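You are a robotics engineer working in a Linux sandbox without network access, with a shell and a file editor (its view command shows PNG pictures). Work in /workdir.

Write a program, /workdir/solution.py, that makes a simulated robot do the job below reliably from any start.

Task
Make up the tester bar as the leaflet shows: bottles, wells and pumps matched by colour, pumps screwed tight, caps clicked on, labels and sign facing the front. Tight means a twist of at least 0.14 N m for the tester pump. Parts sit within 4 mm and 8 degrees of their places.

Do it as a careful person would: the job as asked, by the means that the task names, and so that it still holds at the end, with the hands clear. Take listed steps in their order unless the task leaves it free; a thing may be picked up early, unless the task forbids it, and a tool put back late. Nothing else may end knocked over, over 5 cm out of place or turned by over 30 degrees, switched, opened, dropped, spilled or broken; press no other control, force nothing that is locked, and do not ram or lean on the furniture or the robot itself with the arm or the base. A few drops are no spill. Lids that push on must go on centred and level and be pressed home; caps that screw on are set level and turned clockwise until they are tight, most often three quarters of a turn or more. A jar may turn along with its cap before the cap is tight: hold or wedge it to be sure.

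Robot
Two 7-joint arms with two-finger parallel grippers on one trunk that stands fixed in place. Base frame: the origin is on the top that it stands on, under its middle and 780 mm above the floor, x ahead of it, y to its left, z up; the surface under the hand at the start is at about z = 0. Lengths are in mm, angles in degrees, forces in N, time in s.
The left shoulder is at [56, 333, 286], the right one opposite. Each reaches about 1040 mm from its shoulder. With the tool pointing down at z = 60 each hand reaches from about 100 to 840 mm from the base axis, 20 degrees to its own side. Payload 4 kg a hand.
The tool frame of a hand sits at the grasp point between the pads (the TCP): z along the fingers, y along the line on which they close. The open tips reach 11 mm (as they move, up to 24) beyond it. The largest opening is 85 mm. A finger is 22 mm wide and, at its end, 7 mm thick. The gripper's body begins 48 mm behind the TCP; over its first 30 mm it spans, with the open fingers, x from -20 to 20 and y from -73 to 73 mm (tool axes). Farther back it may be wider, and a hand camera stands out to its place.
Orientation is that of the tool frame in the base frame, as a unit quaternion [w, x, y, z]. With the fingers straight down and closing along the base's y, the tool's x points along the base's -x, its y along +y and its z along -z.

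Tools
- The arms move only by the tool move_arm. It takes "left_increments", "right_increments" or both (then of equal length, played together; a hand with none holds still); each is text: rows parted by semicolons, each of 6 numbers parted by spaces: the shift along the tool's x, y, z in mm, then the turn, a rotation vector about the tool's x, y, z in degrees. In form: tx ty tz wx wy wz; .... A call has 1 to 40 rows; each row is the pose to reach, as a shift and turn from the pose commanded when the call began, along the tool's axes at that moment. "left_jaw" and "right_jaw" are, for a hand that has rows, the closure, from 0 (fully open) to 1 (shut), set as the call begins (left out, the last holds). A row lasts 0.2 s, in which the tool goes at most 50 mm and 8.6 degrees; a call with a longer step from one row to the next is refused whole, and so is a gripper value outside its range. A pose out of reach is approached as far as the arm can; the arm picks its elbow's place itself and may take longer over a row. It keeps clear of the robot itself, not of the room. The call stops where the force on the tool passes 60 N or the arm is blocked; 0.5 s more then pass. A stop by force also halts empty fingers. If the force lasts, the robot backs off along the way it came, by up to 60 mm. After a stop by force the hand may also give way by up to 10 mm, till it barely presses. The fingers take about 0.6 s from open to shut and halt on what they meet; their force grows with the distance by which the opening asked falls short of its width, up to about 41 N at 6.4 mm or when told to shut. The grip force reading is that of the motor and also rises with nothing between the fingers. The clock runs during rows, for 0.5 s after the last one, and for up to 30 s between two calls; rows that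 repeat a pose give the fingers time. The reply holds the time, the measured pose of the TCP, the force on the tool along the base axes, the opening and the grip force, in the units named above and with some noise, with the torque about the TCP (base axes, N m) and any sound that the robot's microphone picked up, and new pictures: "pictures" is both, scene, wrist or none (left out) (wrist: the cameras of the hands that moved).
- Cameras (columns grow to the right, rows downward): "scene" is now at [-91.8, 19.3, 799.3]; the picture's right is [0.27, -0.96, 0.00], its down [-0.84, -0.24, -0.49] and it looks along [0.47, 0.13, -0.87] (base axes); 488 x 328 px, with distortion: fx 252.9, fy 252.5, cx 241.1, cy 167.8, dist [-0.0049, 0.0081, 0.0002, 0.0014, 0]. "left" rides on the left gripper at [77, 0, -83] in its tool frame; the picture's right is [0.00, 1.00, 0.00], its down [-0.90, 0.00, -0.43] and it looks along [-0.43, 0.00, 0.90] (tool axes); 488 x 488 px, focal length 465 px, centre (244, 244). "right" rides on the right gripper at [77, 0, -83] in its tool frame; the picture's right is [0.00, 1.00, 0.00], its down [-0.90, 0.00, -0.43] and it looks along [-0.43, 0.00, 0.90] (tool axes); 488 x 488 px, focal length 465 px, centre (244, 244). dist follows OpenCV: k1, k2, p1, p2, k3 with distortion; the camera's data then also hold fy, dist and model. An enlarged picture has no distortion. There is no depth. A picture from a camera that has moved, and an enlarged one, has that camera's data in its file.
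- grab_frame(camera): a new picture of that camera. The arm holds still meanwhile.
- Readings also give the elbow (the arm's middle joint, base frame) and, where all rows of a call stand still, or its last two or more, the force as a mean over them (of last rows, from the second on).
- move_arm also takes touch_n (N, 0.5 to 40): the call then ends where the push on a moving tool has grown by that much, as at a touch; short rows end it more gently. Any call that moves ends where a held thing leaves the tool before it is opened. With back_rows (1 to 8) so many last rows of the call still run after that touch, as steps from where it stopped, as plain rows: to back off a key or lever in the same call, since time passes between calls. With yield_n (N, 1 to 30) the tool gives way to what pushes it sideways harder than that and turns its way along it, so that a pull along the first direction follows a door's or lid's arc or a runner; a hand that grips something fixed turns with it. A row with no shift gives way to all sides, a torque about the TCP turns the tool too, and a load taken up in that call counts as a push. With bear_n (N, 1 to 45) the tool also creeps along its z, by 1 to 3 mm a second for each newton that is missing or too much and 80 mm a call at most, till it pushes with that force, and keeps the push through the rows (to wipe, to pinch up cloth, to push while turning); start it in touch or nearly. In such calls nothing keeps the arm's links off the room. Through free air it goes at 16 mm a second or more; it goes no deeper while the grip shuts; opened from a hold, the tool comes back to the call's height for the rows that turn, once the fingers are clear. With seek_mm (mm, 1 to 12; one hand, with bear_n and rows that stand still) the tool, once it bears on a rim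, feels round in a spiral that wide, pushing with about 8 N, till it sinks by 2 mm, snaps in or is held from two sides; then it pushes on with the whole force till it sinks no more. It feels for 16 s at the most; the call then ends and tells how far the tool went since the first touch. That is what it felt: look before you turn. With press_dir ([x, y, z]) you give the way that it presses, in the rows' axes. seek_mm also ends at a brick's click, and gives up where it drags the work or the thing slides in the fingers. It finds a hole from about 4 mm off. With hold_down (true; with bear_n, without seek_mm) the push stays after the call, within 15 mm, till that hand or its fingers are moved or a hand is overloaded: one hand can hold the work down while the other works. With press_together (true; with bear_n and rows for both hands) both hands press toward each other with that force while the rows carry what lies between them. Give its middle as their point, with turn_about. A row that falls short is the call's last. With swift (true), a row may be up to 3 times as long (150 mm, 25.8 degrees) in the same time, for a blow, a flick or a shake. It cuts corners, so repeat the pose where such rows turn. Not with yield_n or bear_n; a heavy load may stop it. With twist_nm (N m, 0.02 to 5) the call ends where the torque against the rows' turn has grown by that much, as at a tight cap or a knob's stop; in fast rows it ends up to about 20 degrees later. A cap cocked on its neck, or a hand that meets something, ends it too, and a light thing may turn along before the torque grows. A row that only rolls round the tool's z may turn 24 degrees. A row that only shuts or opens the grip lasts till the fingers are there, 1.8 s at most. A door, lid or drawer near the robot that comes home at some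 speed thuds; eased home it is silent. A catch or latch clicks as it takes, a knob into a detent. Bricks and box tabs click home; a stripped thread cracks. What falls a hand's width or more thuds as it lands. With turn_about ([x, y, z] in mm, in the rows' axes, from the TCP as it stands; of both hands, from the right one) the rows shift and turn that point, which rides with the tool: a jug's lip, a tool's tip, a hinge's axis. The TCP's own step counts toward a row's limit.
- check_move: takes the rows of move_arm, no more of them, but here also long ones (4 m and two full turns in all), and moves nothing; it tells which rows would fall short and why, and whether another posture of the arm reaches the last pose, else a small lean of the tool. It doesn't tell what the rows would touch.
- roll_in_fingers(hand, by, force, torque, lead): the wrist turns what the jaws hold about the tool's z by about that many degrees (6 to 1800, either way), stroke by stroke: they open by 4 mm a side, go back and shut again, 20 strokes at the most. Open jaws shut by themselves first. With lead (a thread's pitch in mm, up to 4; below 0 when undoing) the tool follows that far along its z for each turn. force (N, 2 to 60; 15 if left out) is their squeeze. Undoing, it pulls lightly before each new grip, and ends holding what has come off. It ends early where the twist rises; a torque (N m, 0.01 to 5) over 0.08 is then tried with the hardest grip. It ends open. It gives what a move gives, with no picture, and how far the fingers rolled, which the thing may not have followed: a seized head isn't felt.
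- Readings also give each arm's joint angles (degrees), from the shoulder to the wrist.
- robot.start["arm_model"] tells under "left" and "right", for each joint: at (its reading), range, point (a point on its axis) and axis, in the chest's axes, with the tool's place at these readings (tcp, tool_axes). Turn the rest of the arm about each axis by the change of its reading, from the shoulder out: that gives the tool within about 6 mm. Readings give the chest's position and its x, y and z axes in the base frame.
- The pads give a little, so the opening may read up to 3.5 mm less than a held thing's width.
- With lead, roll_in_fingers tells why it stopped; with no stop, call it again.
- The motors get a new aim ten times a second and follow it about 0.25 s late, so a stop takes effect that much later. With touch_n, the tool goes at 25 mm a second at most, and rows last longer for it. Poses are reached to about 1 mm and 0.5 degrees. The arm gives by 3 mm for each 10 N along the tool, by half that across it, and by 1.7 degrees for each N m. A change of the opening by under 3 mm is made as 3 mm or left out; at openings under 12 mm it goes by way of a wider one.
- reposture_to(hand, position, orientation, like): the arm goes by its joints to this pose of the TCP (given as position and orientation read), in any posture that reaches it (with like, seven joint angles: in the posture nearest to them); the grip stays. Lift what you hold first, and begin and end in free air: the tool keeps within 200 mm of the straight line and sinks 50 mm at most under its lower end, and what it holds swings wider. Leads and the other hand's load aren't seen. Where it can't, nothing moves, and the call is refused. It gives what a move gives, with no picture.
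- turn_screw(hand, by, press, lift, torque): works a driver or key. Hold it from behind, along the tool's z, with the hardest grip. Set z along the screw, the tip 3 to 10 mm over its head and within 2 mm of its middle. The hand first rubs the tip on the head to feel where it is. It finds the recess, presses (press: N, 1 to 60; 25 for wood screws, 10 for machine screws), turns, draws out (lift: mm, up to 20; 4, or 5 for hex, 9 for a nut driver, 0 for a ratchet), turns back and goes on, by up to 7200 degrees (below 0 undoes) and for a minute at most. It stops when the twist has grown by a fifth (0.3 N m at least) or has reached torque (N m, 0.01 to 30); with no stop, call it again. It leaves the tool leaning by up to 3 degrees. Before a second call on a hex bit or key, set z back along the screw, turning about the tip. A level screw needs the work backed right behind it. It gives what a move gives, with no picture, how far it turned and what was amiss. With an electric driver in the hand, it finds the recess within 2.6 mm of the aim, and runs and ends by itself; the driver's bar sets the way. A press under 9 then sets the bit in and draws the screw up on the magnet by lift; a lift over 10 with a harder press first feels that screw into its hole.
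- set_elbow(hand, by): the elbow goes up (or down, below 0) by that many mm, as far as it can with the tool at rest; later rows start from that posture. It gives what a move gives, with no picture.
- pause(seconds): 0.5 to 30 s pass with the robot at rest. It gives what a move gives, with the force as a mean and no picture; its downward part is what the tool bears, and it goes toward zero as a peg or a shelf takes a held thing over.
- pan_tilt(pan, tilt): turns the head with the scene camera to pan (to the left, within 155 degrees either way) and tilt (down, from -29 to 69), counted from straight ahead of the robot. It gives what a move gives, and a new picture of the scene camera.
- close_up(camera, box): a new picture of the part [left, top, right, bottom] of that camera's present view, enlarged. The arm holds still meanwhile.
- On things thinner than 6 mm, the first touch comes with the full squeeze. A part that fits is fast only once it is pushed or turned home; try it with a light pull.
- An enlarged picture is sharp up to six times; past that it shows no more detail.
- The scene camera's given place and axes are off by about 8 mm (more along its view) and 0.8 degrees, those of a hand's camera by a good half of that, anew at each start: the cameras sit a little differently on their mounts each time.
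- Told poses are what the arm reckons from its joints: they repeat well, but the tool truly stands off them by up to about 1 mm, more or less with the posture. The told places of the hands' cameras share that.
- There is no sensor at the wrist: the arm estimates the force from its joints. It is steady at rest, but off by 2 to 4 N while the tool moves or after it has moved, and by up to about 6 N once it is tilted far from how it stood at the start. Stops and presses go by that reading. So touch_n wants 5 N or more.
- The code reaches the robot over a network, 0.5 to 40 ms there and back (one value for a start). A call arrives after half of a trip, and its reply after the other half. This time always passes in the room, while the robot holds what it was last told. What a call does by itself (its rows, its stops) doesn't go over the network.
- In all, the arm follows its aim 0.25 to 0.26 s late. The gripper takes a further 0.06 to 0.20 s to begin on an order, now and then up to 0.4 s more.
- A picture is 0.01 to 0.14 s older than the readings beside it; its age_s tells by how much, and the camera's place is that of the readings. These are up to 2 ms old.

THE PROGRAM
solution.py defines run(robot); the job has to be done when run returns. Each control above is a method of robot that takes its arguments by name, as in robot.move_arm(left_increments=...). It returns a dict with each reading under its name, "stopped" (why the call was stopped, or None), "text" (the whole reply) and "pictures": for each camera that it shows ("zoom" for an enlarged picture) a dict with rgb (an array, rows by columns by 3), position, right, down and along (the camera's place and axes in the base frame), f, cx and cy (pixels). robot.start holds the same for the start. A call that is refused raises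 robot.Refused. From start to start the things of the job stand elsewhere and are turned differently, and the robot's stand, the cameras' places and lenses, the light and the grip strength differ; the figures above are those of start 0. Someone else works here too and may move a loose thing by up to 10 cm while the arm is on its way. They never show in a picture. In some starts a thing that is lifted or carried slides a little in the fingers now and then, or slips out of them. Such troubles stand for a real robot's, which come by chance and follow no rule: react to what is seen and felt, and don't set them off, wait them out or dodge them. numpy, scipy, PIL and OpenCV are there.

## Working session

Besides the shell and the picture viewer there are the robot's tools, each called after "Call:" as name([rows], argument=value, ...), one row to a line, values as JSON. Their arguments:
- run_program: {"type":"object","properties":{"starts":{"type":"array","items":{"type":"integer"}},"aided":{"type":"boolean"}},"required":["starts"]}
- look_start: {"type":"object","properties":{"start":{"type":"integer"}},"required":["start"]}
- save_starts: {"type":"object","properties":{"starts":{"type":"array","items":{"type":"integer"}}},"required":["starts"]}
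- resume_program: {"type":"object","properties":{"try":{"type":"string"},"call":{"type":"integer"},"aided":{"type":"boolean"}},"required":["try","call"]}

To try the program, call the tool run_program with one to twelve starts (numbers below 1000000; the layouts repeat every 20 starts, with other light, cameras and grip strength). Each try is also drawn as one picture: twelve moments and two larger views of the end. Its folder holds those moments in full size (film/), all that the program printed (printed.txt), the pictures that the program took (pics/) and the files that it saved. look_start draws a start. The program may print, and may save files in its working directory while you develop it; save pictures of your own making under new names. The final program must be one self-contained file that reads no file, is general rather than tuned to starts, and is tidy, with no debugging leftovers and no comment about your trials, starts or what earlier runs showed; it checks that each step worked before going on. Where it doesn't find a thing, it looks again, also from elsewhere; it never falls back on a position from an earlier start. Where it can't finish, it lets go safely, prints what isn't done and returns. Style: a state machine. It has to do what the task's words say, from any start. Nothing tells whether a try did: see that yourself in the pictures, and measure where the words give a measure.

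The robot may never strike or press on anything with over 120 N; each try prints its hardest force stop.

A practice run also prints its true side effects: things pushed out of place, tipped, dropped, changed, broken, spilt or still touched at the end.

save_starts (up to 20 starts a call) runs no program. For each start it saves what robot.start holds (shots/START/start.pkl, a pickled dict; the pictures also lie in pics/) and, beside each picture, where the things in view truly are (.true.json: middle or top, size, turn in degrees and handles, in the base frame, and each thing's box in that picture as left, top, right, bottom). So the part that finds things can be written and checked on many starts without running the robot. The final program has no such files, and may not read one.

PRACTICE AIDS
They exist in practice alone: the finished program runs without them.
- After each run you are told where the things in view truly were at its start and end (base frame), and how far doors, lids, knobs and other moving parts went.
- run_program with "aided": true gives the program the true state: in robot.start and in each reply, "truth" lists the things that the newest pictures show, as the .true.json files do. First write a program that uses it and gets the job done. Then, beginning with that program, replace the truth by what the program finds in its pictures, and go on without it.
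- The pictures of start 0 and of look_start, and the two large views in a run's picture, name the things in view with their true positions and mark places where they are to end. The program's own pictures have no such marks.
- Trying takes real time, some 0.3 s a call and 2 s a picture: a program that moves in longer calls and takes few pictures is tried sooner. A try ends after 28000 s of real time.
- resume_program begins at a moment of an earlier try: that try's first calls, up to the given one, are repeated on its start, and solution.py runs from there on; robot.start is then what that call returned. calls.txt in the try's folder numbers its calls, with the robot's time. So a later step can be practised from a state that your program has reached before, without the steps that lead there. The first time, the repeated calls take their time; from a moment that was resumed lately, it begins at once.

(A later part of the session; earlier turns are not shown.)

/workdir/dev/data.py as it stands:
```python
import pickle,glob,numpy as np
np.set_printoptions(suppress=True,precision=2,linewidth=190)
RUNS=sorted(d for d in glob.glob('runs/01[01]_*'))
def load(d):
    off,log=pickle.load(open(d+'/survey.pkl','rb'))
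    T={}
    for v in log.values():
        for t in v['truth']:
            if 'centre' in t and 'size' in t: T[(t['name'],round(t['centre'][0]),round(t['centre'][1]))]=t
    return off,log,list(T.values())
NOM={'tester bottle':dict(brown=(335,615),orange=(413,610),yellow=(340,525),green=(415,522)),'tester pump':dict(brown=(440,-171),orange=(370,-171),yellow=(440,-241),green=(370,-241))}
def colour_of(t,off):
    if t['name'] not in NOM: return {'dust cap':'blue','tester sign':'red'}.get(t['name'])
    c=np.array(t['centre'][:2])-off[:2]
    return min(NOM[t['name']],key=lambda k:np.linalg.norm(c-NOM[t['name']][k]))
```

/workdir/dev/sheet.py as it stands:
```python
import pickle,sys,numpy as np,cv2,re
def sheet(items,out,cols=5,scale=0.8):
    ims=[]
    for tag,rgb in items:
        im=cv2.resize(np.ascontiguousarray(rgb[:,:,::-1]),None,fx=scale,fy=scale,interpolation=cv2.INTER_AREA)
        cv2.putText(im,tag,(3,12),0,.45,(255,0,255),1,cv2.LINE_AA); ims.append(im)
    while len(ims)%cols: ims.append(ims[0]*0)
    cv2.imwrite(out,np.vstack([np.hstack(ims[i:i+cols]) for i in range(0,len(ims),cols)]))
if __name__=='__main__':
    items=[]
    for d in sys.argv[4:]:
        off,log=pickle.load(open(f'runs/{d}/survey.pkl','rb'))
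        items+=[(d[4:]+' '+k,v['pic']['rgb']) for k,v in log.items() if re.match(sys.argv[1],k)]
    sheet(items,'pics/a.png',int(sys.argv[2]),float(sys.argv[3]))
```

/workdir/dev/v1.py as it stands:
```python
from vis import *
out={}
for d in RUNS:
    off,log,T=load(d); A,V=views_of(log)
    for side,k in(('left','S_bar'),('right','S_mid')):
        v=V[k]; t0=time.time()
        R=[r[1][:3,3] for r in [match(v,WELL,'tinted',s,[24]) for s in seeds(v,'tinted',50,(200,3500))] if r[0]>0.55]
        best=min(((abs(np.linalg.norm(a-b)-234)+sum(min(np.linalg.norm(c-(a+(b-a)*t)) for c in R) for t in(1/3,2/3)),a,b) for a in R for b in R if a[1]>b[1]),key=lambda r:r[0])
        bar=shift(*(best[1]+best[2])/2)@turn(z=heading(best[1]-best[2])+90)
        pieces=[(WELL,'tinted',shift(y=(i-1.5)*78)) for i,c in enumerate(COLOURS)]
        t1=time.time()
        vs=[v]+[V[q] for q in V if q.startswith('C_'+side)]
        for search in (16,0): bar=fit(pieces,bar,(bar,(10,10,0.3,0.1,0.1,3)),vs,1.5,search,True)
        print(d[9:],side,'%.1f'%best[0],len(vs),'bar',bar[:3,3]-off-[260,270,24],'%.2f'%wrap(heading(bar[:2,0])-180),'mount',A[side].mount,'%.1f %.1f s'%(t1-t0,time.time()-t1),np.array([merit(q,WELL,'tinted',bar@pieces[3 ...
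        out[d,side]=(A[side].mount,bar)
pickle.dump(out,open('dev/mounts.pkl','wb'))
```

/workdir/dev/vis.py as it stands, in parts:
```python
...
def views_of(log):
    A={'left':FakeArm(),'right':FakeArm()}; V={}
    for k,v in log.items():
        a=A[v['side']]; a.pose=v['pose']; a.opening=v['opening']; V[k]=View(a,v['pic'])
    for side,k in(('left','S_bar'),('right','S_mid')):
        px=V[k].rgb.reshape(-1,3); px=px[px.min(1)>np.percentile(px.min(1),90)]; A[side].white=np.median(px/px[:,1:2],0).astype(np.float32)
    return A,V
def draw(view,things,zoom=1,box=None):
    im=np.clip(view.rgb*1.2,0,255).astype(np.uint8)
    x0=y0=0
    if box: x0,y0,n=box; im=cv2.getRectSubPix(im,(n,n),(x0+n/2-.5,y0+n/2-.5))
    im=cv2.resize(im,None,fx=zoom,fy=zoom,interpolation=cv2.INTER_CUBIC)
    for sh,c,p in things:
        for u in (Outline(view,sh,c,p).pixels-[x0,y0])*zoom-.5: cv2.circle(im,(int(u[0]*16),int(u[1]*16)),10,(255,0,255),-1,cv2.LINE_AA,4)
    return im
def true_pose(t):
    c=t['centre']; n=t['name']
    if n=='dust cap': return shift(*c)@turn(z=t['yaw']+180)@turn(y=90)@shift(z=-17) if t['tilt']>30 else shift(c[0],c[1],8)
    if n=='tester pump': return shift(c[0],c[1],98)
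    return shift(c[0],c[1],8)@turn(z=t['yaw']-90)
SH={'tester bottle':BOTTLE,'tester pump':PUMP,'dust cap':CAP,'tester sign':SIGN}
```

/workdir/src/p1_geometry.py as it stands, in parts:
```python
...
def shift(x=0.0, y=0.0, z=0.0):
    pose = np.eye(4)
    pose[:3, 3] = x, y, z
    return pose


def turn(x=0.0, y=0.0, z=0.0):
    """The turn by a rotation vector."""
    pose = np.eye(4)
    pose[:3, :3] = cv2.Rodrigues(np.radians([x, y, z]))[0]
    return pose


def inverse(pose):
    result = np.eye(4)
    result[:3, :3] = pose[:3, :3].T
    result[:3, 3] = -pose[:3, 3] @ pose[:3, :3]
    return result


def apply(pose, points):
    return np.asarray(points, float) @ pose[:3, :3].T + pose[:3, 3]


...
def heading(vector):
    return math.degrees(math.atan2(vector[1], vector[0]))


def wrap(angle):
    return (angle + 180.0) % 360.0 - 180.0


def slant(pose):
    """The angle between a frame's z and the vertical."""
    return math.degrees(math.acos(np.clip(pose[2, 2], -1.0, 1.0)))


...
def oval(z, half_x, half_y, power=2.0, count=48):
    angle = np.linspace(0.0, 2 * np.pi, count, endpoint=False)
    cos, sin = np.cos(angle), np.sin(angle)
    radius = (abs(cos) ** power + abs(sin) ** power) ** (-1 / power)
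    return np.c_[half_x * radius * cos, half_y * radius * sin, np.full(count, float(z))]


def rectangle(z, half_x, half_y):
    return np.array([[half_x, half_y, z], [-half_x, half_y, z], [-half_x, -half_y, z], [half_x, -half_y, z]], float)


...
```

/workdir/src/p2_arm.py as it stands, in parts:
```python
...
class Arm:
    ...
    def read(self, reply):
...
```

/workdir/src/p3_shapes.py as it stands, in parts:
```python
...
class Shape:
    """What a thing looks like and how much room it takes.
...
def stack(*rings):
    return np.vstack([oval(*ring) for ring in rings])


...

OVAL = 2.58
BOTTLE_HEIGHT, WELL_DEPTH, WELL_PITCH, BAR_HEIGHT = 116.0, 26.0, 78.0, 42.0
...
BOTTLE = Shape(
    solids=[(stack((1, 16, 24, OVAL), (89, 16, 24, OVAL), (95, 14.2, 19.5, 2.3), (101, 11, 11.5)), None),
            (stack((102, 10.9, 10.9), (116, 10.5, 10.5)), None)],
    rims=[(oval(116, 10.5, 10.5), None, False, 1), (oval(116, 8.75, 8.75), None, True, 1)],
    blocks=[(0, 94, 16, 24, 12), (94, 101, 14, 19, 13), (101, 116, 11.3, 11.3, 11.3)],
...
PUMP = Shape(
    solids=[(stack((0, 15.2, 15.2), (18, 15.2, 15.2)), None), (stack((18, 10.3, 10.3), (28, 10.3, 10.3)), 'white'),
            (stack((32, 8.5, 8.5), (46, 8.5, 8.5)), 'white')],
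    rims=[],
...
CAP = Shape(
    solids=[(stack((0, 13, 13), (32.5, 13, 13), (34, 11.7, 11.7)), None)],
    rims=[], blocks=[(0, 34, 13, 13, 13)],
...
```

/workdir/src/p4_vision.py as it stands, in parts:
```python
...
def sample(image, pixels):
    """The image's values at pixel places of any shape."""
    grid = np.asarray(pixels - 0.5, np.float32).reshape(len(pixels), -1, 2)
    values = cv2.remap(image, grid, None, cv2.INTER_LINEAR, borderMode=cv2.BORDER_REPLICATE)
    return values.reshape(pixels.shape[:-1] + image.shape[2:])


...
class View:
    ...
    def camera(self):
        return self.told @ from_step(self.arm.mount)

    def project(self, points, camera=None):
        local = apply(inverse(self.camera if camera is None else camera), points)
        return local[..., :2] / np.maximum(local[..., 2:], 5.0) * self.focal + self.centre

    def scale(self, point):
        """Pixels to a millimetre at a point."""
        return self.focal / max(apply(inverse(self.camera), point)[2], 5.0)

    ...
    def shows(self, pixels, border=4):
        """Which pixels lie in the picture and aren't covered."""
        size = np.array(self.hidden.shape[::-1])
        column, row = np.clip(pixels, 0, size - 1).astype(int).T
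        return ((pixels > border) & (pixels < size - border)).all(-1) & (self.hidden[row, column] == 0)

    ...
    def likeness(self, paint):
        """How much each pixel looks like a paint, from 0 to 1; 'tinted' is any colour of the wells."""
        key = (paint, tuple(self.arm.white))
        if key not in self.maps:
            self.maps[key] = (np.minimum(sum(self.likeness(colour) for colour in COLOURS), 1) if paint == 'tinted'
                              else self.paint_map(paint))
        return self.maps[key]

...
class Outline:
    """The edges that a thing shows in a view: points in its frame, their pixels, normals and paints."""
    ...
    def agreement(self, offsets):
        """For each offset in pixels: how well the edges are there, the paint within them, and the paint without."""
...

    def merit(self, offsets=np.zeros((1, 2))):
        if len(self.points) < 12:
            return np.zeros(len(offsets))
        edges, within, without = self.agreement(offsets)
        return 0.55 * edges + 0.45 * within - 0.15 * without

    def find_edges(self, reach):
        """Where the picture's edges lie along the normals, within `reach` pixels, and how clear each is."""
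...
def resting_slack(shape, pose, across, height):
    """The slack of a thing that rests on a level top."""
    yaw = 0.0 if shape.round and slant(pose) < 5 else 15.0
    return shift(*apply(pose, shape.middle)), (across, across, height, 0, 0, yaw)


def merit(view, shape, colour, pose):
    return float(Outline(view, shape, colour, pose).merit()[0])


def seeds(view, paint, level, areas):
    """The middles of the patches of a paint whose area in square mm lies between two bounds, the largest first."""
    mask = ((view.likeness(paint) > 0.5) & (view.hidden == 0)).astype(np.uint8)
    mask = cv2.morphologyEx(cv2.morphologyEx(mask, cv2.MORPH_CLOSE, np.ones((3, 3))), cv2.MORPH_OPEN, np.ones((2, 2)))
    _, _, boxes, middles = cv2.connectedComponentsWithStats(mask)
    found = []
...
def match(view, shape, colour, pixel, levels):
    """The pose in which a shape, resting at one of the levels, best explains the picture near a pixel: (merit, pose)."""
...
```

View /workdir/pics/a.png

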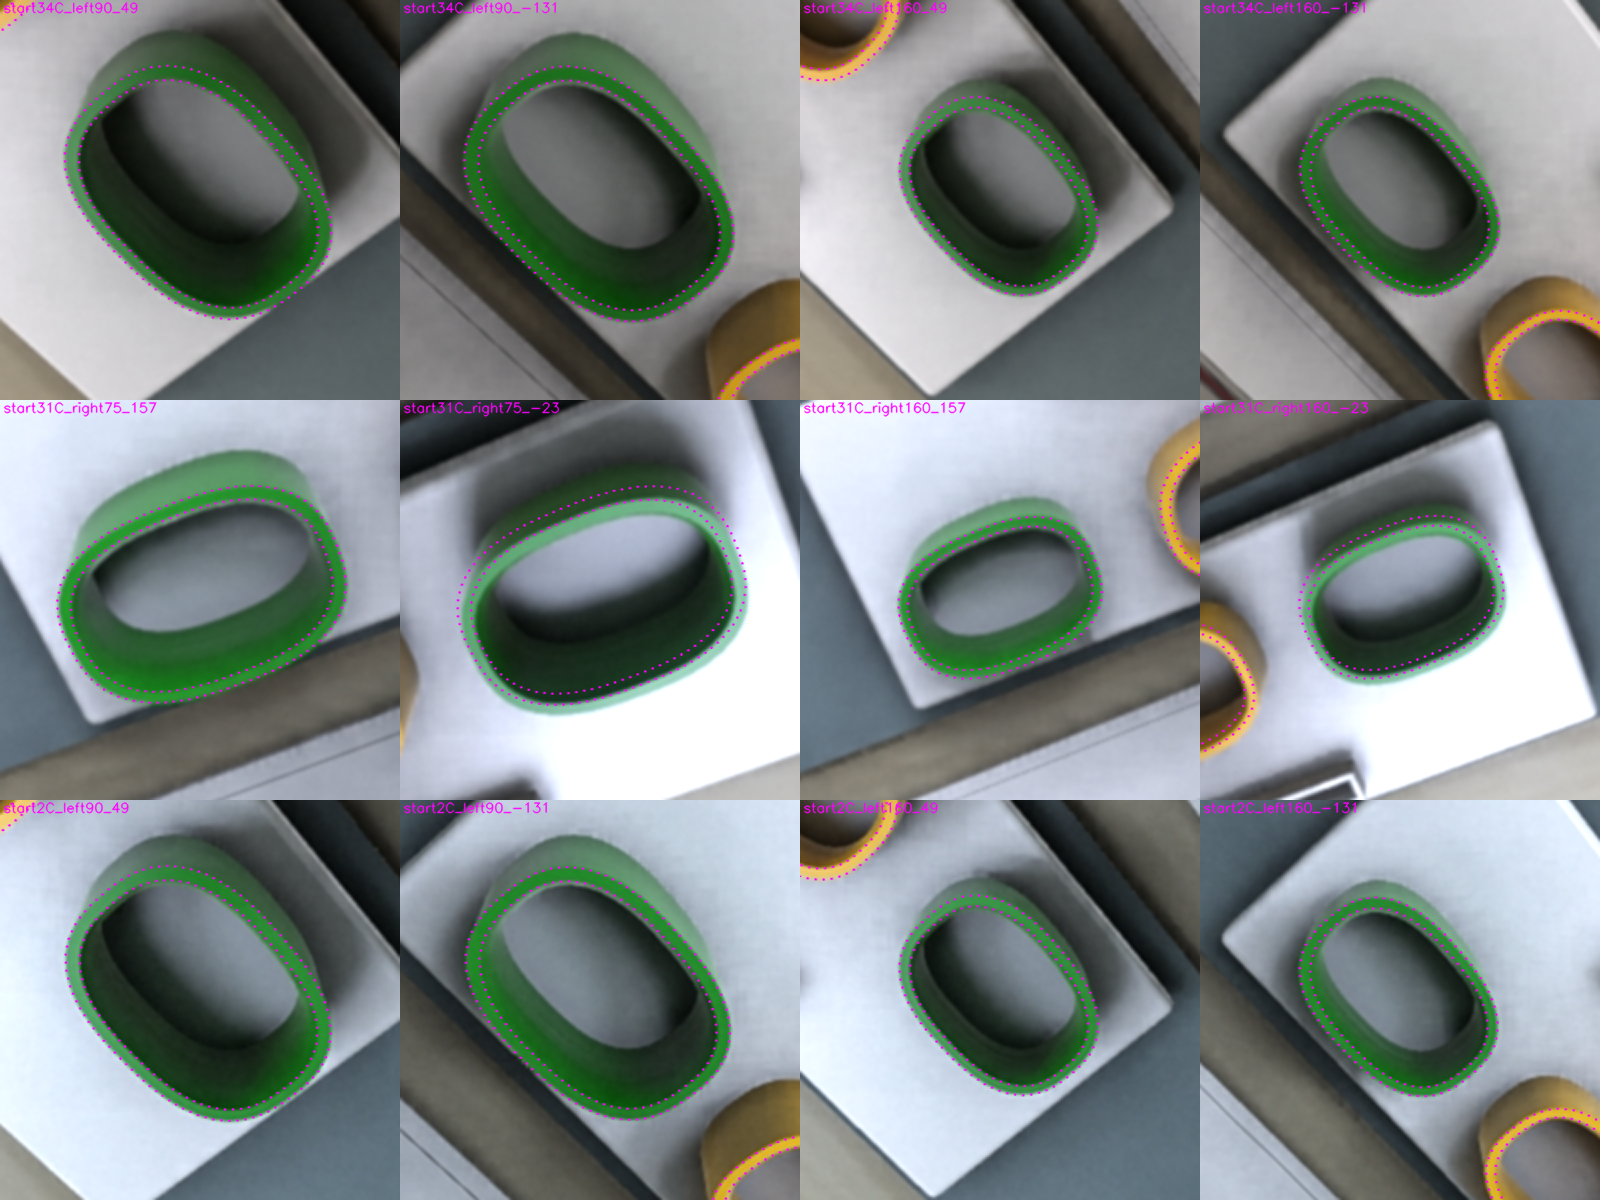

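```bash
cd /workdir && sed -i 's/for search in (16,0)/for search in (16,5,5,0)/' dev/v1.py && python3 dev/v1.py | cut -c1-150 && cat > dev/v3.py <<'E'
from vis import *
M=pickle.load(open('dev/mounts.pkl','rb')); items=[]
def detect(v,shape):
    res=[]
    if shape is BOTTLE: jobs=[(c,c,(500,7500),[8]) for c in COLOURS]
    if shape is SIGN: jobs=[('red','red',(250,9000),[8])]
    if shape is CAP: jobs=[('blue','blue',(250,2500),[8])]
    if shape is PUMP: jobs=[('white','tinted',(120,900),[8,98])]
    for seedp,paint,areas,levels in jobs:
        for s in seeds(v,seedp,levels[-1]+shape.middle[2],areas)[:10]:
            m,p=match(v,shape,paint,s,levels)
            if p is not None: res.append((m,paint,p))
    return sorted(res,key=lambda r:-r[0])
for d in RUNS:
    off,log,T=load(d); A,V=views_of(log)
    for s in A: A[s].mount=M[d,s][0]
    for k,names in(('S_left',('tester bottle','tester sign')),('S_right',('tester pump','dust cap'))):
        th=[]
        for n in names:
            t0=time.time(); R=detect(V[k],SH[n]); good=[];bad=[]
            for m,c,p in R:
                mid=apply(p,SH[n].middle); t=min((t for t in T if t['name']==n),key=lambda t:np.linalg.norm(apply(true_pose(t),SH[n].middle)-mid))
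                e=np.linalg.norm(apply(true_pose(t),SH[n].middle)-mid); tp=true_pose(t)
                ang=abs(wrap(2*(heading(p[:2,0])-heading(tp[:2,0])))/2) if not SH[n].round else abs(wrap(2*(heading(p[:2,2])-heading(tp[:2,2])))/2) if slant(tp)>30 else 0
                if e<8 and abs(slant(p)-slant(tp))<20 and c in(colour_of(t,off),'tinted'): good.append('%.2f(%.1f,%.0f)'%(m,e,ang)); th.append((SH[n],c,p))
                else: bad.append('%.2f'%m+('!' if e<25 else ''))
            print(d[9:],n[-4:],' '.join(good),'| false',' '.join(bad[:5]),'%.1fs'%(time.time()-t0))
        items.append((d[9:],draw(V[k],th,2,(94,44,350))))
sheet(items[4:10],'pics/a.png',3,.9)
E
python3 dev/v3.py
```

```text
start2 left 4.6 5 bar [ 1.62 -0.75 -0.05] -0.17 mount [1.25 4.16 3.51 0.16 0.54 0.04] 0.4 1.3 s [0.91 0.92 0.91 0.92 0.92]
start2 right 2.0 5 bar [-0.06 -0.43 -0.17] -0.07 mount [ 1.45  3.33  3.07 -0.09 -0.03  0.15] 0.4 1.3 s [0.93 0.9  0.86 0.91 0.9 ]
start8 left 3.7 5 bar [ 0.04  0.5  -0.16] 0.02 mount [-3.4  -0.48  5.84  0.3   0.31  0.11] 0.2 1.3 s [0.9  0.91 0.91 0.92 0.92]
start8 right 4.8 5 bar [ 0.86 -0.61 -0.31] -0.15 mount [ 3.14  2.1  -7.36  0.29 -0.07 -0.5 ] 0.3 1.3 s [0.91 0.9  0.82 0.91 0.9 ]
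start24 left 2.1 5 bar [-0.61  0.82 -0.18] -0.08 mount [-1.4   1.16  3.83  0.21  0.01 -0.  ] 0.3 1.3 s [0.91 0.9  0.91 0.91 0.92]
start24 right 3.7 5 bar [ 0.26  0.06 -0.18] 0.15 mount [-2.79  0.99  6.04  0.28 -0.13 -0.19] 0.4 1.2 s [0.94 0.9  0.84 0.91 0.91]
start31 left 1.6 5 bar [ 0.14 -0.59 -0.22] -0.01 mount [ 3.19  2.39 -2.55  0.34  0.32  0.01] 0.3 1.3 s [0.92 0.91 0.91 0.92 0.92]
start31 right 8.1 5 bar [-1.09 -0.16 -0.37] 0.07 mount [ -5.28   5.08 -11.11   0.05  -0.04  -0.23] 0.3 1.2 s [0.93 0.9  0.85 0.91 0.9 ]
start33 left 4.4 5 bar [-0.3   0.96 -0.18] 0.14 mount [-0.7  -0.74 -2.21 -0.2   0.05  0.01] 0.2 1.2 s [0.9  0.9  0.9  0.91 0.91]
start33 right 6.0 5 bar [ 0.87 -0.07 -0.24] -0.15 mount [-3.15  5.14 -8.39  0.1   0.15 -0.22] 0.3 1.2 s [0.95 0.9  0.83 0.92 0.9 ]
start34 left 4.1 5 bar [-0.13 -1.75  0.14] -0.02 mount [ 2.98 -0.48  4.71  0.34 -0.19 -0.3 ] 0.3 1.3 s [0.88 0.91 0.91 0.91 0.92]
start34 right 7.4 5 bar [ 0.88 -0.02 -0.35] -0.08 mount [-0.24 -0.8  -9.6  -0.03  0.26  0.48] 0.3 1.3 s [0.91 0.9  0.82 0.92 0.88]
start39 left 2.0 5 bar [ 0.16  0.88 -0.18] -0.14 mount [ 0.51 -3.17  2.96  0.13 -0.05 -0.36] 0.3 1.2 s [0.9  0.89 0.9  0.9  0.91]
start39 right 0.4 5 bar [-0.26  0.33 -0.02] 0.06 mount [-7.5   2.33 -0.31  0.07  0.12 -0.16] 0.4 1.2 s [0.94 0.9  0.86 0.91 0.91]
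start2 ttle 0.84(1.8,2) 0.81(1.8,1) 0.80(1.5,1) 0.80(1.9,1) | false 0.45 0.33 0.5s
start2 sign 0.89(1.1,0) | false  0.2s
start2 pump 0.80(1.1,0) 0.70(1.0,0) | false 0.77 0.71 0.5s
start2  cap 0.84(0.7,0) 0.78(0.4,0) 0.77(0.6,0) 0.75(0.5,0) | false  0.1s
start8 ttle 0.83(0.2,0) 0.82(0.4,1) 0.81(0.4,4) 0.72(0.1,1) | false 0.50 0.47 0.37 0.5s
start8 sign 0.72(0.1,0) | false  0.2s
start8 pump 0.73(0.8,0) 0.67(0.9,0) | false 0.73 0.69 0.56 0.6s
start8  cap 0.70(0.4,0) 0.67(0.3,0) 0.60(0.2,0) | false 0.63! 0.38 0.1s
start24 ttle 0.89(1.2,0) 0.81(1.2,1) 0.79(0.7,8) 0.72(0.9,1) | false 0.65 0.52 0.47 0.6s
start24 sign 0.83(2.0,0) | false  0.2s
start24 pump 0.75(0.4,0) 0.72(0.3,0) 0.70(0.1,0) | false 0.78 0.52 0.6s
start24  cap 0.79(0.2,0) 0.78(0.8,1) 0.74(0.2,0) 0.67(0.3,0) | false  0.1s
start31 ttle 0.87(1.2,0) 0.83(1.0,1) 0.79(1.0,2) 0.74(1.1,0) | false 0.67 0.51 0.49 0.6s
start31 sign 0.87(0.8,0) | false  0.2s
start31 pump 0.75(1.3,0) 0.73(0.9,0) 0.68(1.0,0) | false 0.78 0.50 0.44 0.32 0.7s
start31  cap 0.78(1.1,0) 0.73(0.7,0) 0.73(0.9,0) 0.64(0.6,0) | false  0.1s
start33 ttle 0.85(1.5,1) 0.77(2.2,0) 0.76(1.5,13) 0.70(1.2,2) | false 0.74 0.46 0.44 0.5s
start33 sign 0.84(2.1,0) | false  0.2s
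start33 pump 0.74(0.5,0) 0.72(0.5,0) 0.67(0.3,0) | false 0.77 0.52 0.45 0.7s
start33  cap 0.82(0.6,0) 0.77(0.4,0) 0.75(0.4,1) 0.71(0.2,1) | false  0.1s
start34 ttle 0.86(1.7,1) 0.79(1.9,3) 0.77(1.8,1) 0.76(1.8,2) | false 0.73 0.41 0.38 0.6s
start34 sign 0.72(1.8,0) | false  0.2s
start34 pump 0.74(0.4,0) 0.70(0.6,0) | false 0.73 0.69 0.36 0.6s
start34  cap 0.70(0.8,0) 0.69(1.0,0) 0.68(0.6,0) 0.66(0.8,0) | false  0.1s
start39 ttle 0.87(1.0,2) 0.82(0.9,0) 0.77(1.3,12) 0.70(1.0,1) | false 0.60 0.46 0.45 0.6s
start39 sign 0.80(1.6,0) | false  0.2s
start39 pump 0.73(1.3,0) 0.70(1.0,0) 0.69(1.1,0) | false 0.78 0.19 0.5s
start39  cap 0.86(1.4,0) 0.78(1.2,1) 0.72(0.9,0) 0.68(1.0,0) | false  0.1s
```

```bash
cd /workdir && cat > dev/v4.py <<'E'
from vis import *
M=pickle.load(open('dev/mounts.pkl','rb')); items=[]
for d in (RUNS[0],RUNS[5]):
    off,log,T=load(d); A,V=views_of(log)
    for s in A: A[s].mount=M[d,s][0]
    v=V['S_right']; th=[]
    for s in seeds(v,'white',120,(120,900))[:10]:
        m,p=match(v,PUMP,'tinted',s,[8,98])
        if m>.6: th.append((PUMP,'tinted',p)); print(m,p[:3,3],slant(p),[a[0].round(2) for a in Outline(v,PUMP,'tinted',p).agreement(np.zeros((1,2)))])
    c=v.project(off+[405,-206,110]).astype(int)
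    items.append(('',draw(v,th,3,(c[0]-100,c[1]-100,200))))
    for k,n,z in(('pump0','tester pump',120),('pump1','tester pump',120),('pump3','tester pump',120),('bottle1','tester bottle',80),('bottle2','tester bottle',80),('label0','tester bottle',70),('cap3','dust cap',25)):
        if k not in V: continue
        v=V[k]; t=min((t for t in T if t['name']==n),key=lambda t:np.linalg.norm(v.project(t['centre'][:2]+[z])-[244,260]))
        p=true_pose(t); sh=SH[n]; c='tinted' if sh is PUMP else colour_of(t,off)
        p=fit([(sh,c,np.eye(4))],p,resting_slack(sh,p,3,0),[v],2)
        u=v.project(apply(p,sh.middle)).astype(int); N=200 if sh is not BOTTLE else 300
        items.append((k,draw(v,[(sh,c,p)],600//N,(u[0]-N//2,u[1]-N//2+(20 if N>200 else 0),N))))
sheet(items[:8],'pics/a.png',4,.8)
E
python3 dev/v4.py
```

```text
0.7686068666629811 [ 468.87 -317.47    8.  ] 0.0 [np.float64(0.79), np.float32(0.95), np.float32(0.62)]
0.8007975382615173 [ 439.08 -221.65   98.  ] 0.0 [np.float64(0.84), np.float32(0.93), np.float32(0.52)]
0.7148482913879246 [ 378.62 -318.05    8.  ] 0.0 [np.float64(0.81), np.float32(0.8), np.float32(0.58)]
0.6996995855654959 [ 369.16 -221.49   98.  ] 0.0 [np.float64(0.88), np.float32(0.69), np.float32(0.62)]
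0.7287775881387211 [ 403.94 -317.06    8.  ] 0.0 [np.float64(0.76), np.float32(0.9), np.float32(0.63)]
0.7449788070329186 [ 389.8  -220.64   98.  ] 0.0 [np.float64(0.8), np.float32(0.89), np.float32(0.6)]
0.6900400342184717 [ 315.11 -314.32    8.  ] 0.0 [np.float64(0.74), np.float32(0.77), np.float32(0.42)]
0.701393734558416 [ 320.34 -220.53   98.  ] 0.0 [np.float64(0.82), np.float32(0.77), np.float32(0.67)]
```

View /workdir/pics/a.png

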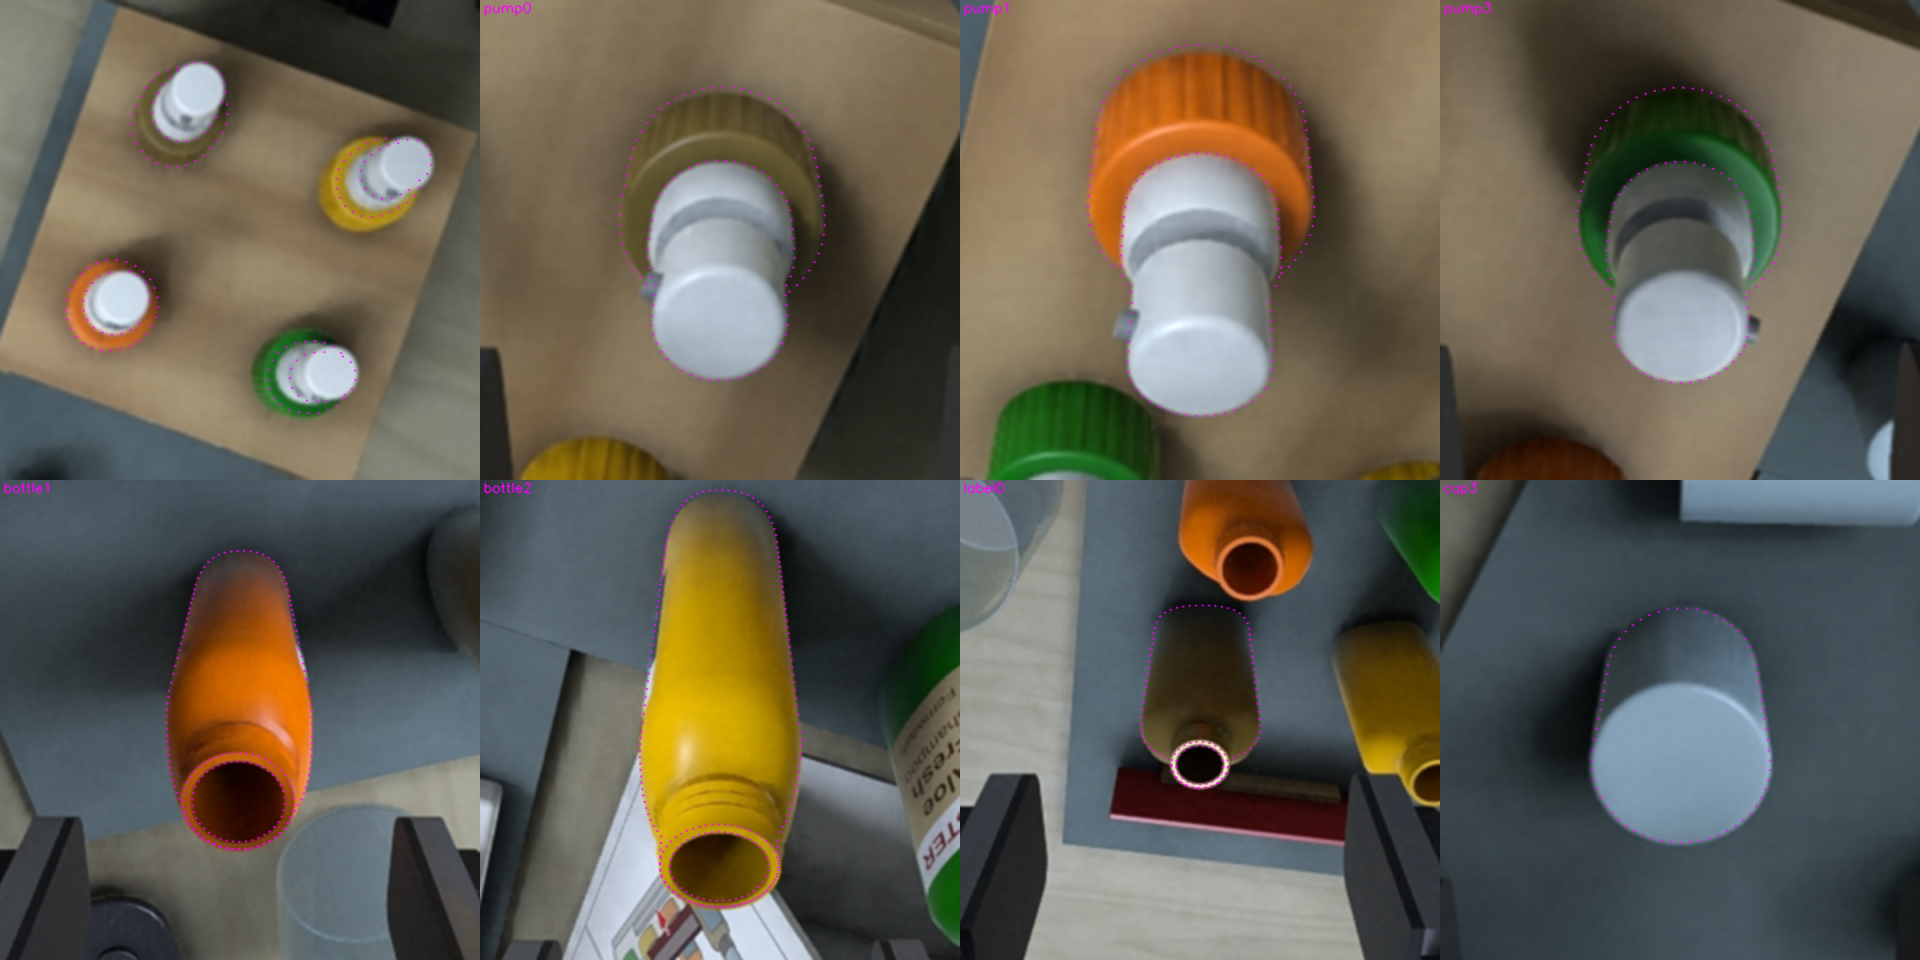

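```bash
cd /workdir && cat > dev/dims.py <<'E'
from vis import *
from scipy.optimize import least_squares
M=pickle.load(open('dev/mounts.pkl','rb'))
def mk_pump(x):
    r,z0,z1,c,rb,zb,rh,zh,ch=x
    return Shape([(stack((z0,r,r),(z1-c,r,r),(z1,r-c,r-c)),None),(stack((z1,rb,rb),(zb,rb,rb)),'white'),(stack((32,rh,rh),(zh-ch,rh,rh),(zh,rh-ch,rh-ch)),'white')],[],PUMP.blocks,PUMP.rests,True)
def mk_cap(x):
    r,r2,z,c=x
    return Shape([(stack((0,r,r),(z-c,r2,r2),(z,r2-c,r2-c)),None)],[],CAP.blocks,CAP.rests,True)
def mk_bottle(x):
    a,b,z,a2,b2,z2,rn,ro,ri,zt,zf,pw=x
    return Shape([(stack((zf,a,b,pw),(z,a,b,pw),(z2,a2,b2,2.3),(101,11,11.5)),None),(stack((102,rn,rn),(zt,ro,ro)),None)],[(oval(zt,ro,ro),None,False,1),(oval(zt,ri,ri),None,True,1)],BOTTLE.blocks,BOTTLE.rests)
def run(name,mk,x0,prefixes):
    items=[]
    for d in RUNS:
        off,log,T=load(d); A,V=views_of(log)
        for s in A: A[s].mount=M[d,s][0]
        for t in T:
            if t['name']!=name: continue
            p=true_pose(t); sh=mk(x0); c='tinted' if 'pump' in name else colour_of(t,off)
            vs=[v for k,v in V.items() if k.startswith(prefixes) and np.linalg.norm(v.project(apply(p,sh.middle))-244)<150]
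            if vs: items.append([vs,c,p])
    x=np.array(x0,float)
    for it in range(5):
        sh=mk(x); obs=[]
        for item in items:
            vs,c,p=item; item[2]=p=fit([(sh,c,np.eye(4))],p,resting_slack(sh,p,3,0),vs,1.5)
            for v in vs:
                o=Outline(v,sh,c,p); e,w=o.find_edges(max(1.6,o.scale*1.0)); obs.append((v,c,p,o,e,w))
        J=[];r=[]
        for v,c,p,o,e,w in obs:
            def d(sh2):
                o2=Outline(v,sh2,c,p,2.0); k=(np.linalg.norm(o2.pixels[None]-o.pixels[:,None],axis=2)+8*(1-o.normals@o2.normals.T)).argmin(1)
                return ((o2.pixels[k]-e)*o2.normals[k]).sum(1)
            if it==0 or True:
                if v is obs[0][0] and o is obs[0][3]: SS=[mk(x+.4*np.eye(len(x))[k]*(.25 if k==11 else 1)) for k in range(len(x))]
            r0=d(sh); j=np.array([(d(s)-r0)/.4/(.25 if k==11 else 1) for k,s in enumerate(SS)]).T; ww=np.sqrt(w/(1+(r0/.7)**2))*(abs(j).max(1)<8*o.scale)
            N=o.normals*ww[:,None]; Pm=np.eye(len(r0))-N@np.linalg.inv(N.T@N+np.eye(2)*.3)@N.T
            J.append(Pm@(j*ww[:,None])); r.append(Pm@(r0*ww))
        J=np.vstack(J); r=np.concatenate(r); x-=np.linalg.solve(J.T@J+30*np.eye(len(x)),J.T@r)
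    print(name,len(obs),x,r.std().round(3))
run('tester pump',mk_pump,[15.1,1.5,18,1,10.3,28,8.5,46,.5],('pump',))
run('dust cap',mk_cap,[13,13,34,1.2],('cap',))
run('tester bottle',mk_bottle,[16,24,89,14.2,19.5,95,10.9,10.5,8.75,116,1,2.58],('bottle','label'))
E
time python3 dev/dims.py
```

```text
tester pump 42 [14.94  2.05 18.33  1.22 10.21 26.8   8.27 46.49  0.45] 0.343
dust cap 128 [13.3  13.21 33.91  1.11] 0.257
tester bottle 76 [ 15.91  23.74  89.96  13.99  19.95  95.8   12.19  10.76   8.86 115.83   2.1    2.67] 0.349
real	0m26.789s
user	0m34.418s
sys	0m0.418s
```

```bash
cd /workdir && python3 - <<'E'
s=open('src/p3_shapes.py').read()
s=s.replace("(stack((1, 16, 24, OVAL), (89, 16, 24, OVAL), (95, 14.2, 19.5, 2.3), (101, 11, 11.5)), None)","(stack((2, 15.9, 23.8, OVAL), (90, 15.9, 23.8, OVAL), (95.8, 14, 20, 2.3), (101, 11, 11.5)), None)")
s=s.replace("(stack((102, 10.9, 10.9), (116, 10.5, 10.5)), None)","(stack((102, 11.9, 11.9), (116, 10.7, 10.7)), None)")
s=s.replace("oval(116, 10.5, 10.5), None, False, 1), (oval(116, 8.75, 8.75)","oval(116, 10.7, 10.7), None, False, 1), (oval(116, 8.85, 8.85)")
s=s.replace("""    solids=[(stack((0, 15.2, 15.2), (18, 15.2, 15.2)), None), (stack((18, 10.3, 10.3), (28, 10.3, 10.3)), 'white'),
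            (stack((32, 8.5, 8.5), (46, 8.5, 8.5)), 'white')],""","""    solids=[(stack((2, 15, 15), (17.1, 15, 15), (18.3, 13.8, 13.8)), None),
            (stack((18.3, 10.2, 10.2), (27, 10.2, 10.2)), 'white'),
            (stack((32, 8.3, 8.3), (46, 8.3, 8.3), (46.5, 7.8, 7.8)), 'white')],""")
s=s.replace("(stack((0, 13, 13), (32.5, 13, 13), (34, 11.7, 11.7)), None)","(stack((0, 13.25, 13.25), (32.8, 13.25, 13.25), (33.9, 12.1, 12.1)), None)")
s=s.replace("OVAL = 2.58","OVAL = 2.6")
open('src/p3_shapes.py','w').write(s)
s=open('src/p4_vision.py').read()
s=s.replace('''def merit(view, shape, colour, pose):
    return float(Outline(view, shape, colour, pose).merit()[0])''','''def merit(view, shape, colour, pose):
    """How well a view bears out a thing at a pose, from 0 to 1."""
    outline = Outline(view, shape, colour, pose, spacing=3.0)
    if len(outline.points) < 12:
        return 0.0
    edges, clearness = outline.find_edges(max(3.0, 1.5 * outline.scale))
    misses = ((edges - outline.pixels) * outline.normals).sum(1) / (0.45 + 0.2 * outline.scale)
    close = np.mean(np.sqrt(clearness) * np.exp(-0.5 * misses ** 2))
    return float(math.sqrt(close * max(outline.merit(np.zeros((1, 2)))[0], 0)))''').replace("def merit(self, offsets=np.zeros((1, 2))):","def merit(self, offsets):")
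open('src/p4_vision.py','w').write(s)
E
python3 dev/v3.py | grep -v sign
```

```text
start2 ttle 0.80(1.7,3) 0.79(1.7,1) 0.77(1.4,0) 0.73(1.6,1) | false 0.47 0.33 0.5s
start2 pump 0.86(1.2,0) 0.84(1.1,0) 0.83(0.9,0) 0.77(1.0,0) | false  0.5s
start2  cap 0.88(0.3,0) 0.86(0.6,0) 0.82(0.6,0) 0.76(0.6,0) | false  0.1s
start8 ttle 0.78(0.3,0) 0.76(0.4,1) 0.70(0.4,5) 0.70(0.1,1) | false 0.53 0.43 0.34 0.5s
start8 pump 0.75(0.7,0) 0.72(0.6,0) 0.71(0.5,0) 0.66(0.9,0) | false 0.53 0.6s
start8  cap 0.74(0.2,0) 0.73(0.3,0) 0.72(0.5,0) 0.67(0.0,0) | false 0.53 0.1s
start24 ttle 0.85(1.2,0) 0.78(1.3,1) 0.67(0.9,2) 0.66(1.3,3) | false 0.63 0.60 0.46 0.5s
start24 pump 0.82(0.6,0) 0.81(0.5,0) 0.80(0.3,0) 0.74(0.1,0) | false 0.59 0.6s
start24  cap 0.86(0.8,1) 0.85(0.2,0) 0.79(0.3,0) 0.73(0.4,0) | false  0.1s
start31 ttle 0.81(0.9,1) 0.78(1.0,1) 0.77(1.0,2) 0.72(1.0,1) | false 0.63 0.56 0.49 0.5s
start31 pump 0.82(1.3,0) 0.79(0.9,0) 0.78(1.4,0) 0.73(1.0,0) | false 0.48 0.46 0.38 0.7s
start31  cap 0.83(1.2,0) 0.82(0.7,0) 0.77(0.8,0) 0.67(0.7,0) | false  0.1s
start33 ttle 0.72(1.6,1) 0.68(2.1,0) 0.66(1.2,2) 0.59(1.7,14) | false 0.59 0.56 0.41 0.5s
start33 pump 0.80(0.7,0) 0.80(0.4,0) 0.79(0.6,0) 0.71(0.3,0) | false 0.69 0.58 0.49 0.36 0.7s
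start33  cap 0.85(0.4,0) 0.81(0.4,1) 0.79(0.5,0) 0.76(0.1,1) | false  0.1s
start34 ttle 0.79(1.7,1) 0.74(1.7,1) 0.73(1.7,1) 0.71(1.7,3) | false 0.52 0.42 0.41 0.5s
start34 pump 0.80(0.7,0) 0.79(0.4,0) 0.77(0.4,0) 0.72(0.8,0) | false 0.36 0.6s
start34  cap 0.80(1.1,0) 0.79(0.9,0) 0.75(0.8,0) 0.74(0.7,0) | false  0.1s
start39 ttle 0.74(1.1,2) 0.71(0.9,0) 0.67(0.9,2) 0.61(1.0,14) | false 0.60 0.59 0.44 0.5s
start39 pump 0.82(1.4,0) 0.80(1.1,0) 0.79(1.4,0) 0.75(1.0,0) | false  0.5s
start39  cap 0.80(0.9,0) 0.78(1.2,0) 0.73(0.9,0) 0.72(1.1,0) | false  0.1s
```

```bash
cd /workdir && cat > dev/v5.py <<'E'
from vis import *
import collections
M=pickle.load(open('dev/mounts.pkl','rb')); S=collections.defaultdict(list); items=[]
BF=np.array([(15.5,y,z) for y in np.linspace(-10,10,9) for z in np.linspace(56,78,12)])
SF=np.array([(2,y,z) for y in np.linspace(-45,45,31) for z in np.linspace(14,34,9)])
for d in RUNS:
    off,log,T=load(d); A,V=views_of(log)
    for s in A: A[s].mount=M[d,s][0]
    for t in T:
        sh=SH.get(t['name']); 
        if sh is None or sh is PUMP or (sh is CAP and t['tilt']<30): continue
        c=colour_of(t,off)
        for k,v in V.items():
            p=true_pose(t)
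            if not v.shows(v.project(apply(p,[sh.middle])),40).all() or k[:2]=='C_': continue
            p=fit([(sh,c,np.eye(4))],p,resting_slack(sh,p,2,0),[v],1.5)
            for flip in(0,1):
                if sh is CAP:
                    q=p@(shift(z=34)@turn(y=180) if flip else np.eye(4)); eye=apply(inverse(q),v.camera[:3,3]); f=-eye[2]/np.linalg.norm(eye)
                    if f<.3 or v.scale(p[:3,3])<1.4: continue
                    pr=np.array([sample(v.rgb[...,1],v.project(apply(q,oval(0,r,r,count=36)))) for r in(6,8,9.5,10.5,12.3)]); pr=np.log(pr+5)
                    up=(apply(q,oval(0,1,1,count=36))-q[:3,3])[:,2]
                    S['cap',flip].append([f,np.mean((pr[4]-pr[2])[up<.3]),np.mean(abs(pr[4]-pr[2])[up<.3]),np.median(abs(pr[4]-pr[2])[up<.3]),pr[:3].std()])
                    u=v.project(q[:3,3]); items.append((flip,cv2.resize(cv2.getRectSubPix(v.rgb,(int(44*v.scale(p[:3,3])),)*2,tuple(u)),(120,120)).clip(0,255).astype(np.uint8)))
                else:
                    q=p@turn(z=180*flip); F=BF if sh is BOTTLE else SF; eye=apply(inverse(q),v.camera[:3,3])-F.mean(0); f=eye[0]/np.linalg.norm(eye)
                    u=v.project(apply(q,F))
                    if f<.3 or not v.shows(u).all(): continue
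                    if not k.startswith(('label','signf','S_')): continue
                    S[c,flip].append([f,1-sample(v.likeness(c),u).mean(),np.log(sample(v.rgb[...,2],u)+20).std()])
for k in sorted(S): a=np.array(S[k]); print(k,len(a),*np.percentile(a,[0,10,50,90,100],axis=0).T[1:])
a=[i for i in items if i[0]==0][::2][:32]; b=[i for i in items if i[0]==1][::2][:32]
sheet([('',i[1]) for i in a+b],'pics/a.png',16,1)
E
python3 dev/v5.py
```

```text
('brown', 0) 1 [1. 1. 1. 1. 1.] [0.22 0.22 0.22 0.22 0.22]
('brown', 1) 11 [0.   0.   0.   0.2  0.74] [0.05 0.05 0.07 0.09 0.14]
('cap', 0) 29 [0.01 0.07 0.14 0.41 0.53] [0.15 0.2  0.33 0.47 0.54] [0.07 0.15 0.23 0.51 0.78] [0.1  0.14 0.31 0.48 0.55]
('cap', 1) 37 [-0.29 -0.21 -0.15 -0.03  0.02] [0.01 0.13 0.2  0.3  0.38] [0.01 0.09 0.2  0.27 0.38] [0.01 0.07 0.12 0.17 0.41]
('green', 1) 4 [0. 0. 0. 0. 0.] [0.09 0.09 0.11 0.12 0.13]
('orange', 0) 1 [1. 1. 1. 1. 1.] [0.17 0.17 0.17 0.17 0.17]
('orange', 1) 7 [0. 0. 0. 0. 0.] [0.03 0.05 0.06 0.11 0.13]
('red', 0) 7 [0.81 0.81 0.87 0.89 0.9 ] [0.29 0.3  0.36 0.4  0.4 ]
('red', 1) 6 [0.01 0.02 0.07 0.12 0.13] [0.07 0.1  0.26 0.37 0.39]
('yellow', 0) 1 [1. 1. 1. 1. 1.] [0.23 0.23 0.23 0.23 0.23]
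('yellow', 1) 4 [0.   0.   0.   0.17 0.25] [0.04 0.04 0.06 0.14 0.17]
```

View /workdir/pics/a.png

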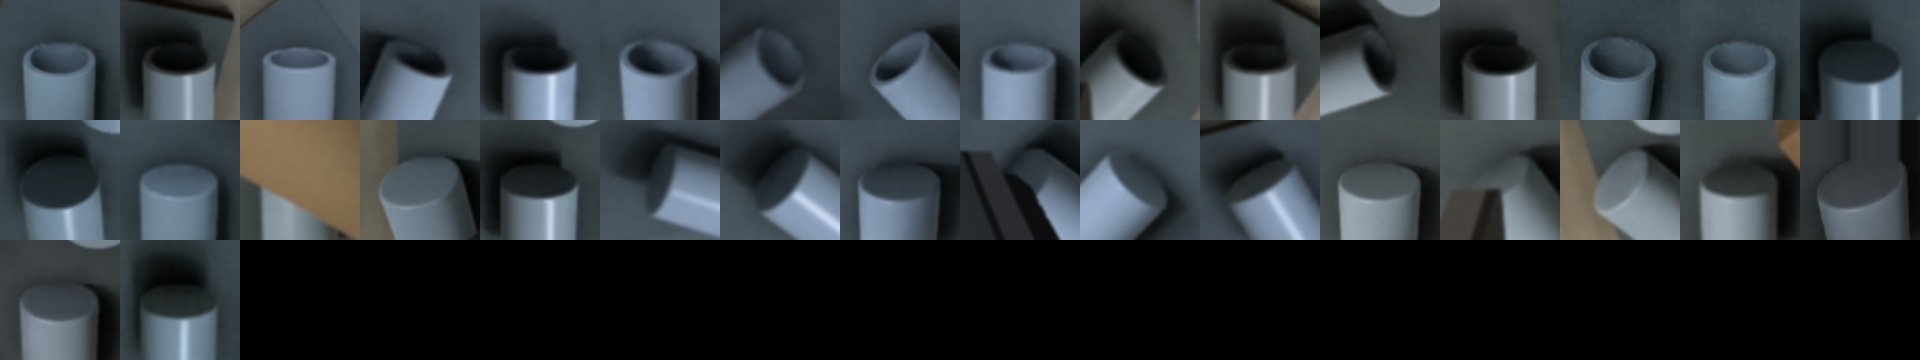

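```bash
cd /workdir && cat > dev/v6.py <<'E'
from vis import *
M=pickle.load(open('dev/mounts.pkl','rb')); items=[]
def mk(lean,L,w): return Shape([(apply(turn(y=-lean)@shift(z=L/2)@turn(y=90),rectangle(0,L/2,w)),'white')],[],[(0,1,1,1,0)],[np.eye(4)])
for lean,L in((18,279),(20,282),(22,286),(25,292),(27,297)):
  sh=mk(lean,L,210); res=[]
  for d in RUNS:
    off,log,T=load(d); A,V=views_of(log)
    for s in A: A[s].mount=M[d,s][0]
    bar=M[d,'left'][1]@shift(z=-24); vs=[V[k] for k in('S_bar','S_left','S_mid','S_right')]
    def score(p):
        tot=0
        for v in vs:
            o=Outline(v,sh,None,p,8.0)
            if len(o.points): e,wi,wo=o.agreement(np.zeros((1,2))); tot+=(e+wi-wo)[0]*len(o.points)
        return tot
    t0=time.time(); p=bar@shift(-70)
    for ax,span in((0,36),(1,120),(0,20)):
        p=max((p@shift(*(np.eye(3)[ax]*s)) for s in np.arange(-span,span,2.5)),key=score)
    p=fit([(sh,None,np.eye(4))],p,(p,(5,5,0,0,0,2)),vs,4)
    t=[t for t in T if t['name']=='leaflet']
    res.append(np.mean([merit(v,sh,None,p) for v in vs]))
    if lean==20:
        print(d[9:],p[:3,3],round(heading(p[:2,0]),1),t[0]['centre'] if t else '',t[0]['yaw'] if t else '','%.1f'%(time.time()-t0))
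        if len(items)<8: items+=[('',draw(v,[(sh,None,p)])) for v in vs]
  print(lean,np.array(res))
sheet(items,'pics/a.png',4,.9)
E
python3 dev/v6.py
```

```text
18 [0.62 0.39 0.3  0.23 0.23 0.38 0.41]
start2 [333.51 211.97  -0.07] 179.3 [429.0, 211.0, 133.0] -91.0 0.2
start8 [258.53 291.23  -0.2 ] 179.8 [375.0, 252.0, 133.0] -88.0 0.2
start24 [317.4  264.69  -0.32] 178.4 [413.0, 256.0, 133.0] -92.0 0.2
start31 [327.48 260.18  -0.34] -179.0 [422.0, 259.0, 133.0] -88.0 0.2
start33 [338.32 272.27  -0.32] 179.6 [429.0, 259.0, 133.0] -93.0 0.2
start34 [266.01 215.92   0.13] 179.9 [363.0, 220.0, 133.0] -90.0 0.2
start39 [313.32 255.12  -0.31] 179.4 [410.0, 252.0, 133.0] -90.0 0.2
20 [0.6  0.28 0.32 0.3  0.28 0.35 0.43]
22 [0.62 0.23 0.34 0.34 0.29 0.36 0.43]
25 [0.66 0.3  0.39 0.53 0.29 0.55 0.44]
27 [0.7  0.27 0.37 0.71 0.33 0.59 0.48]
```

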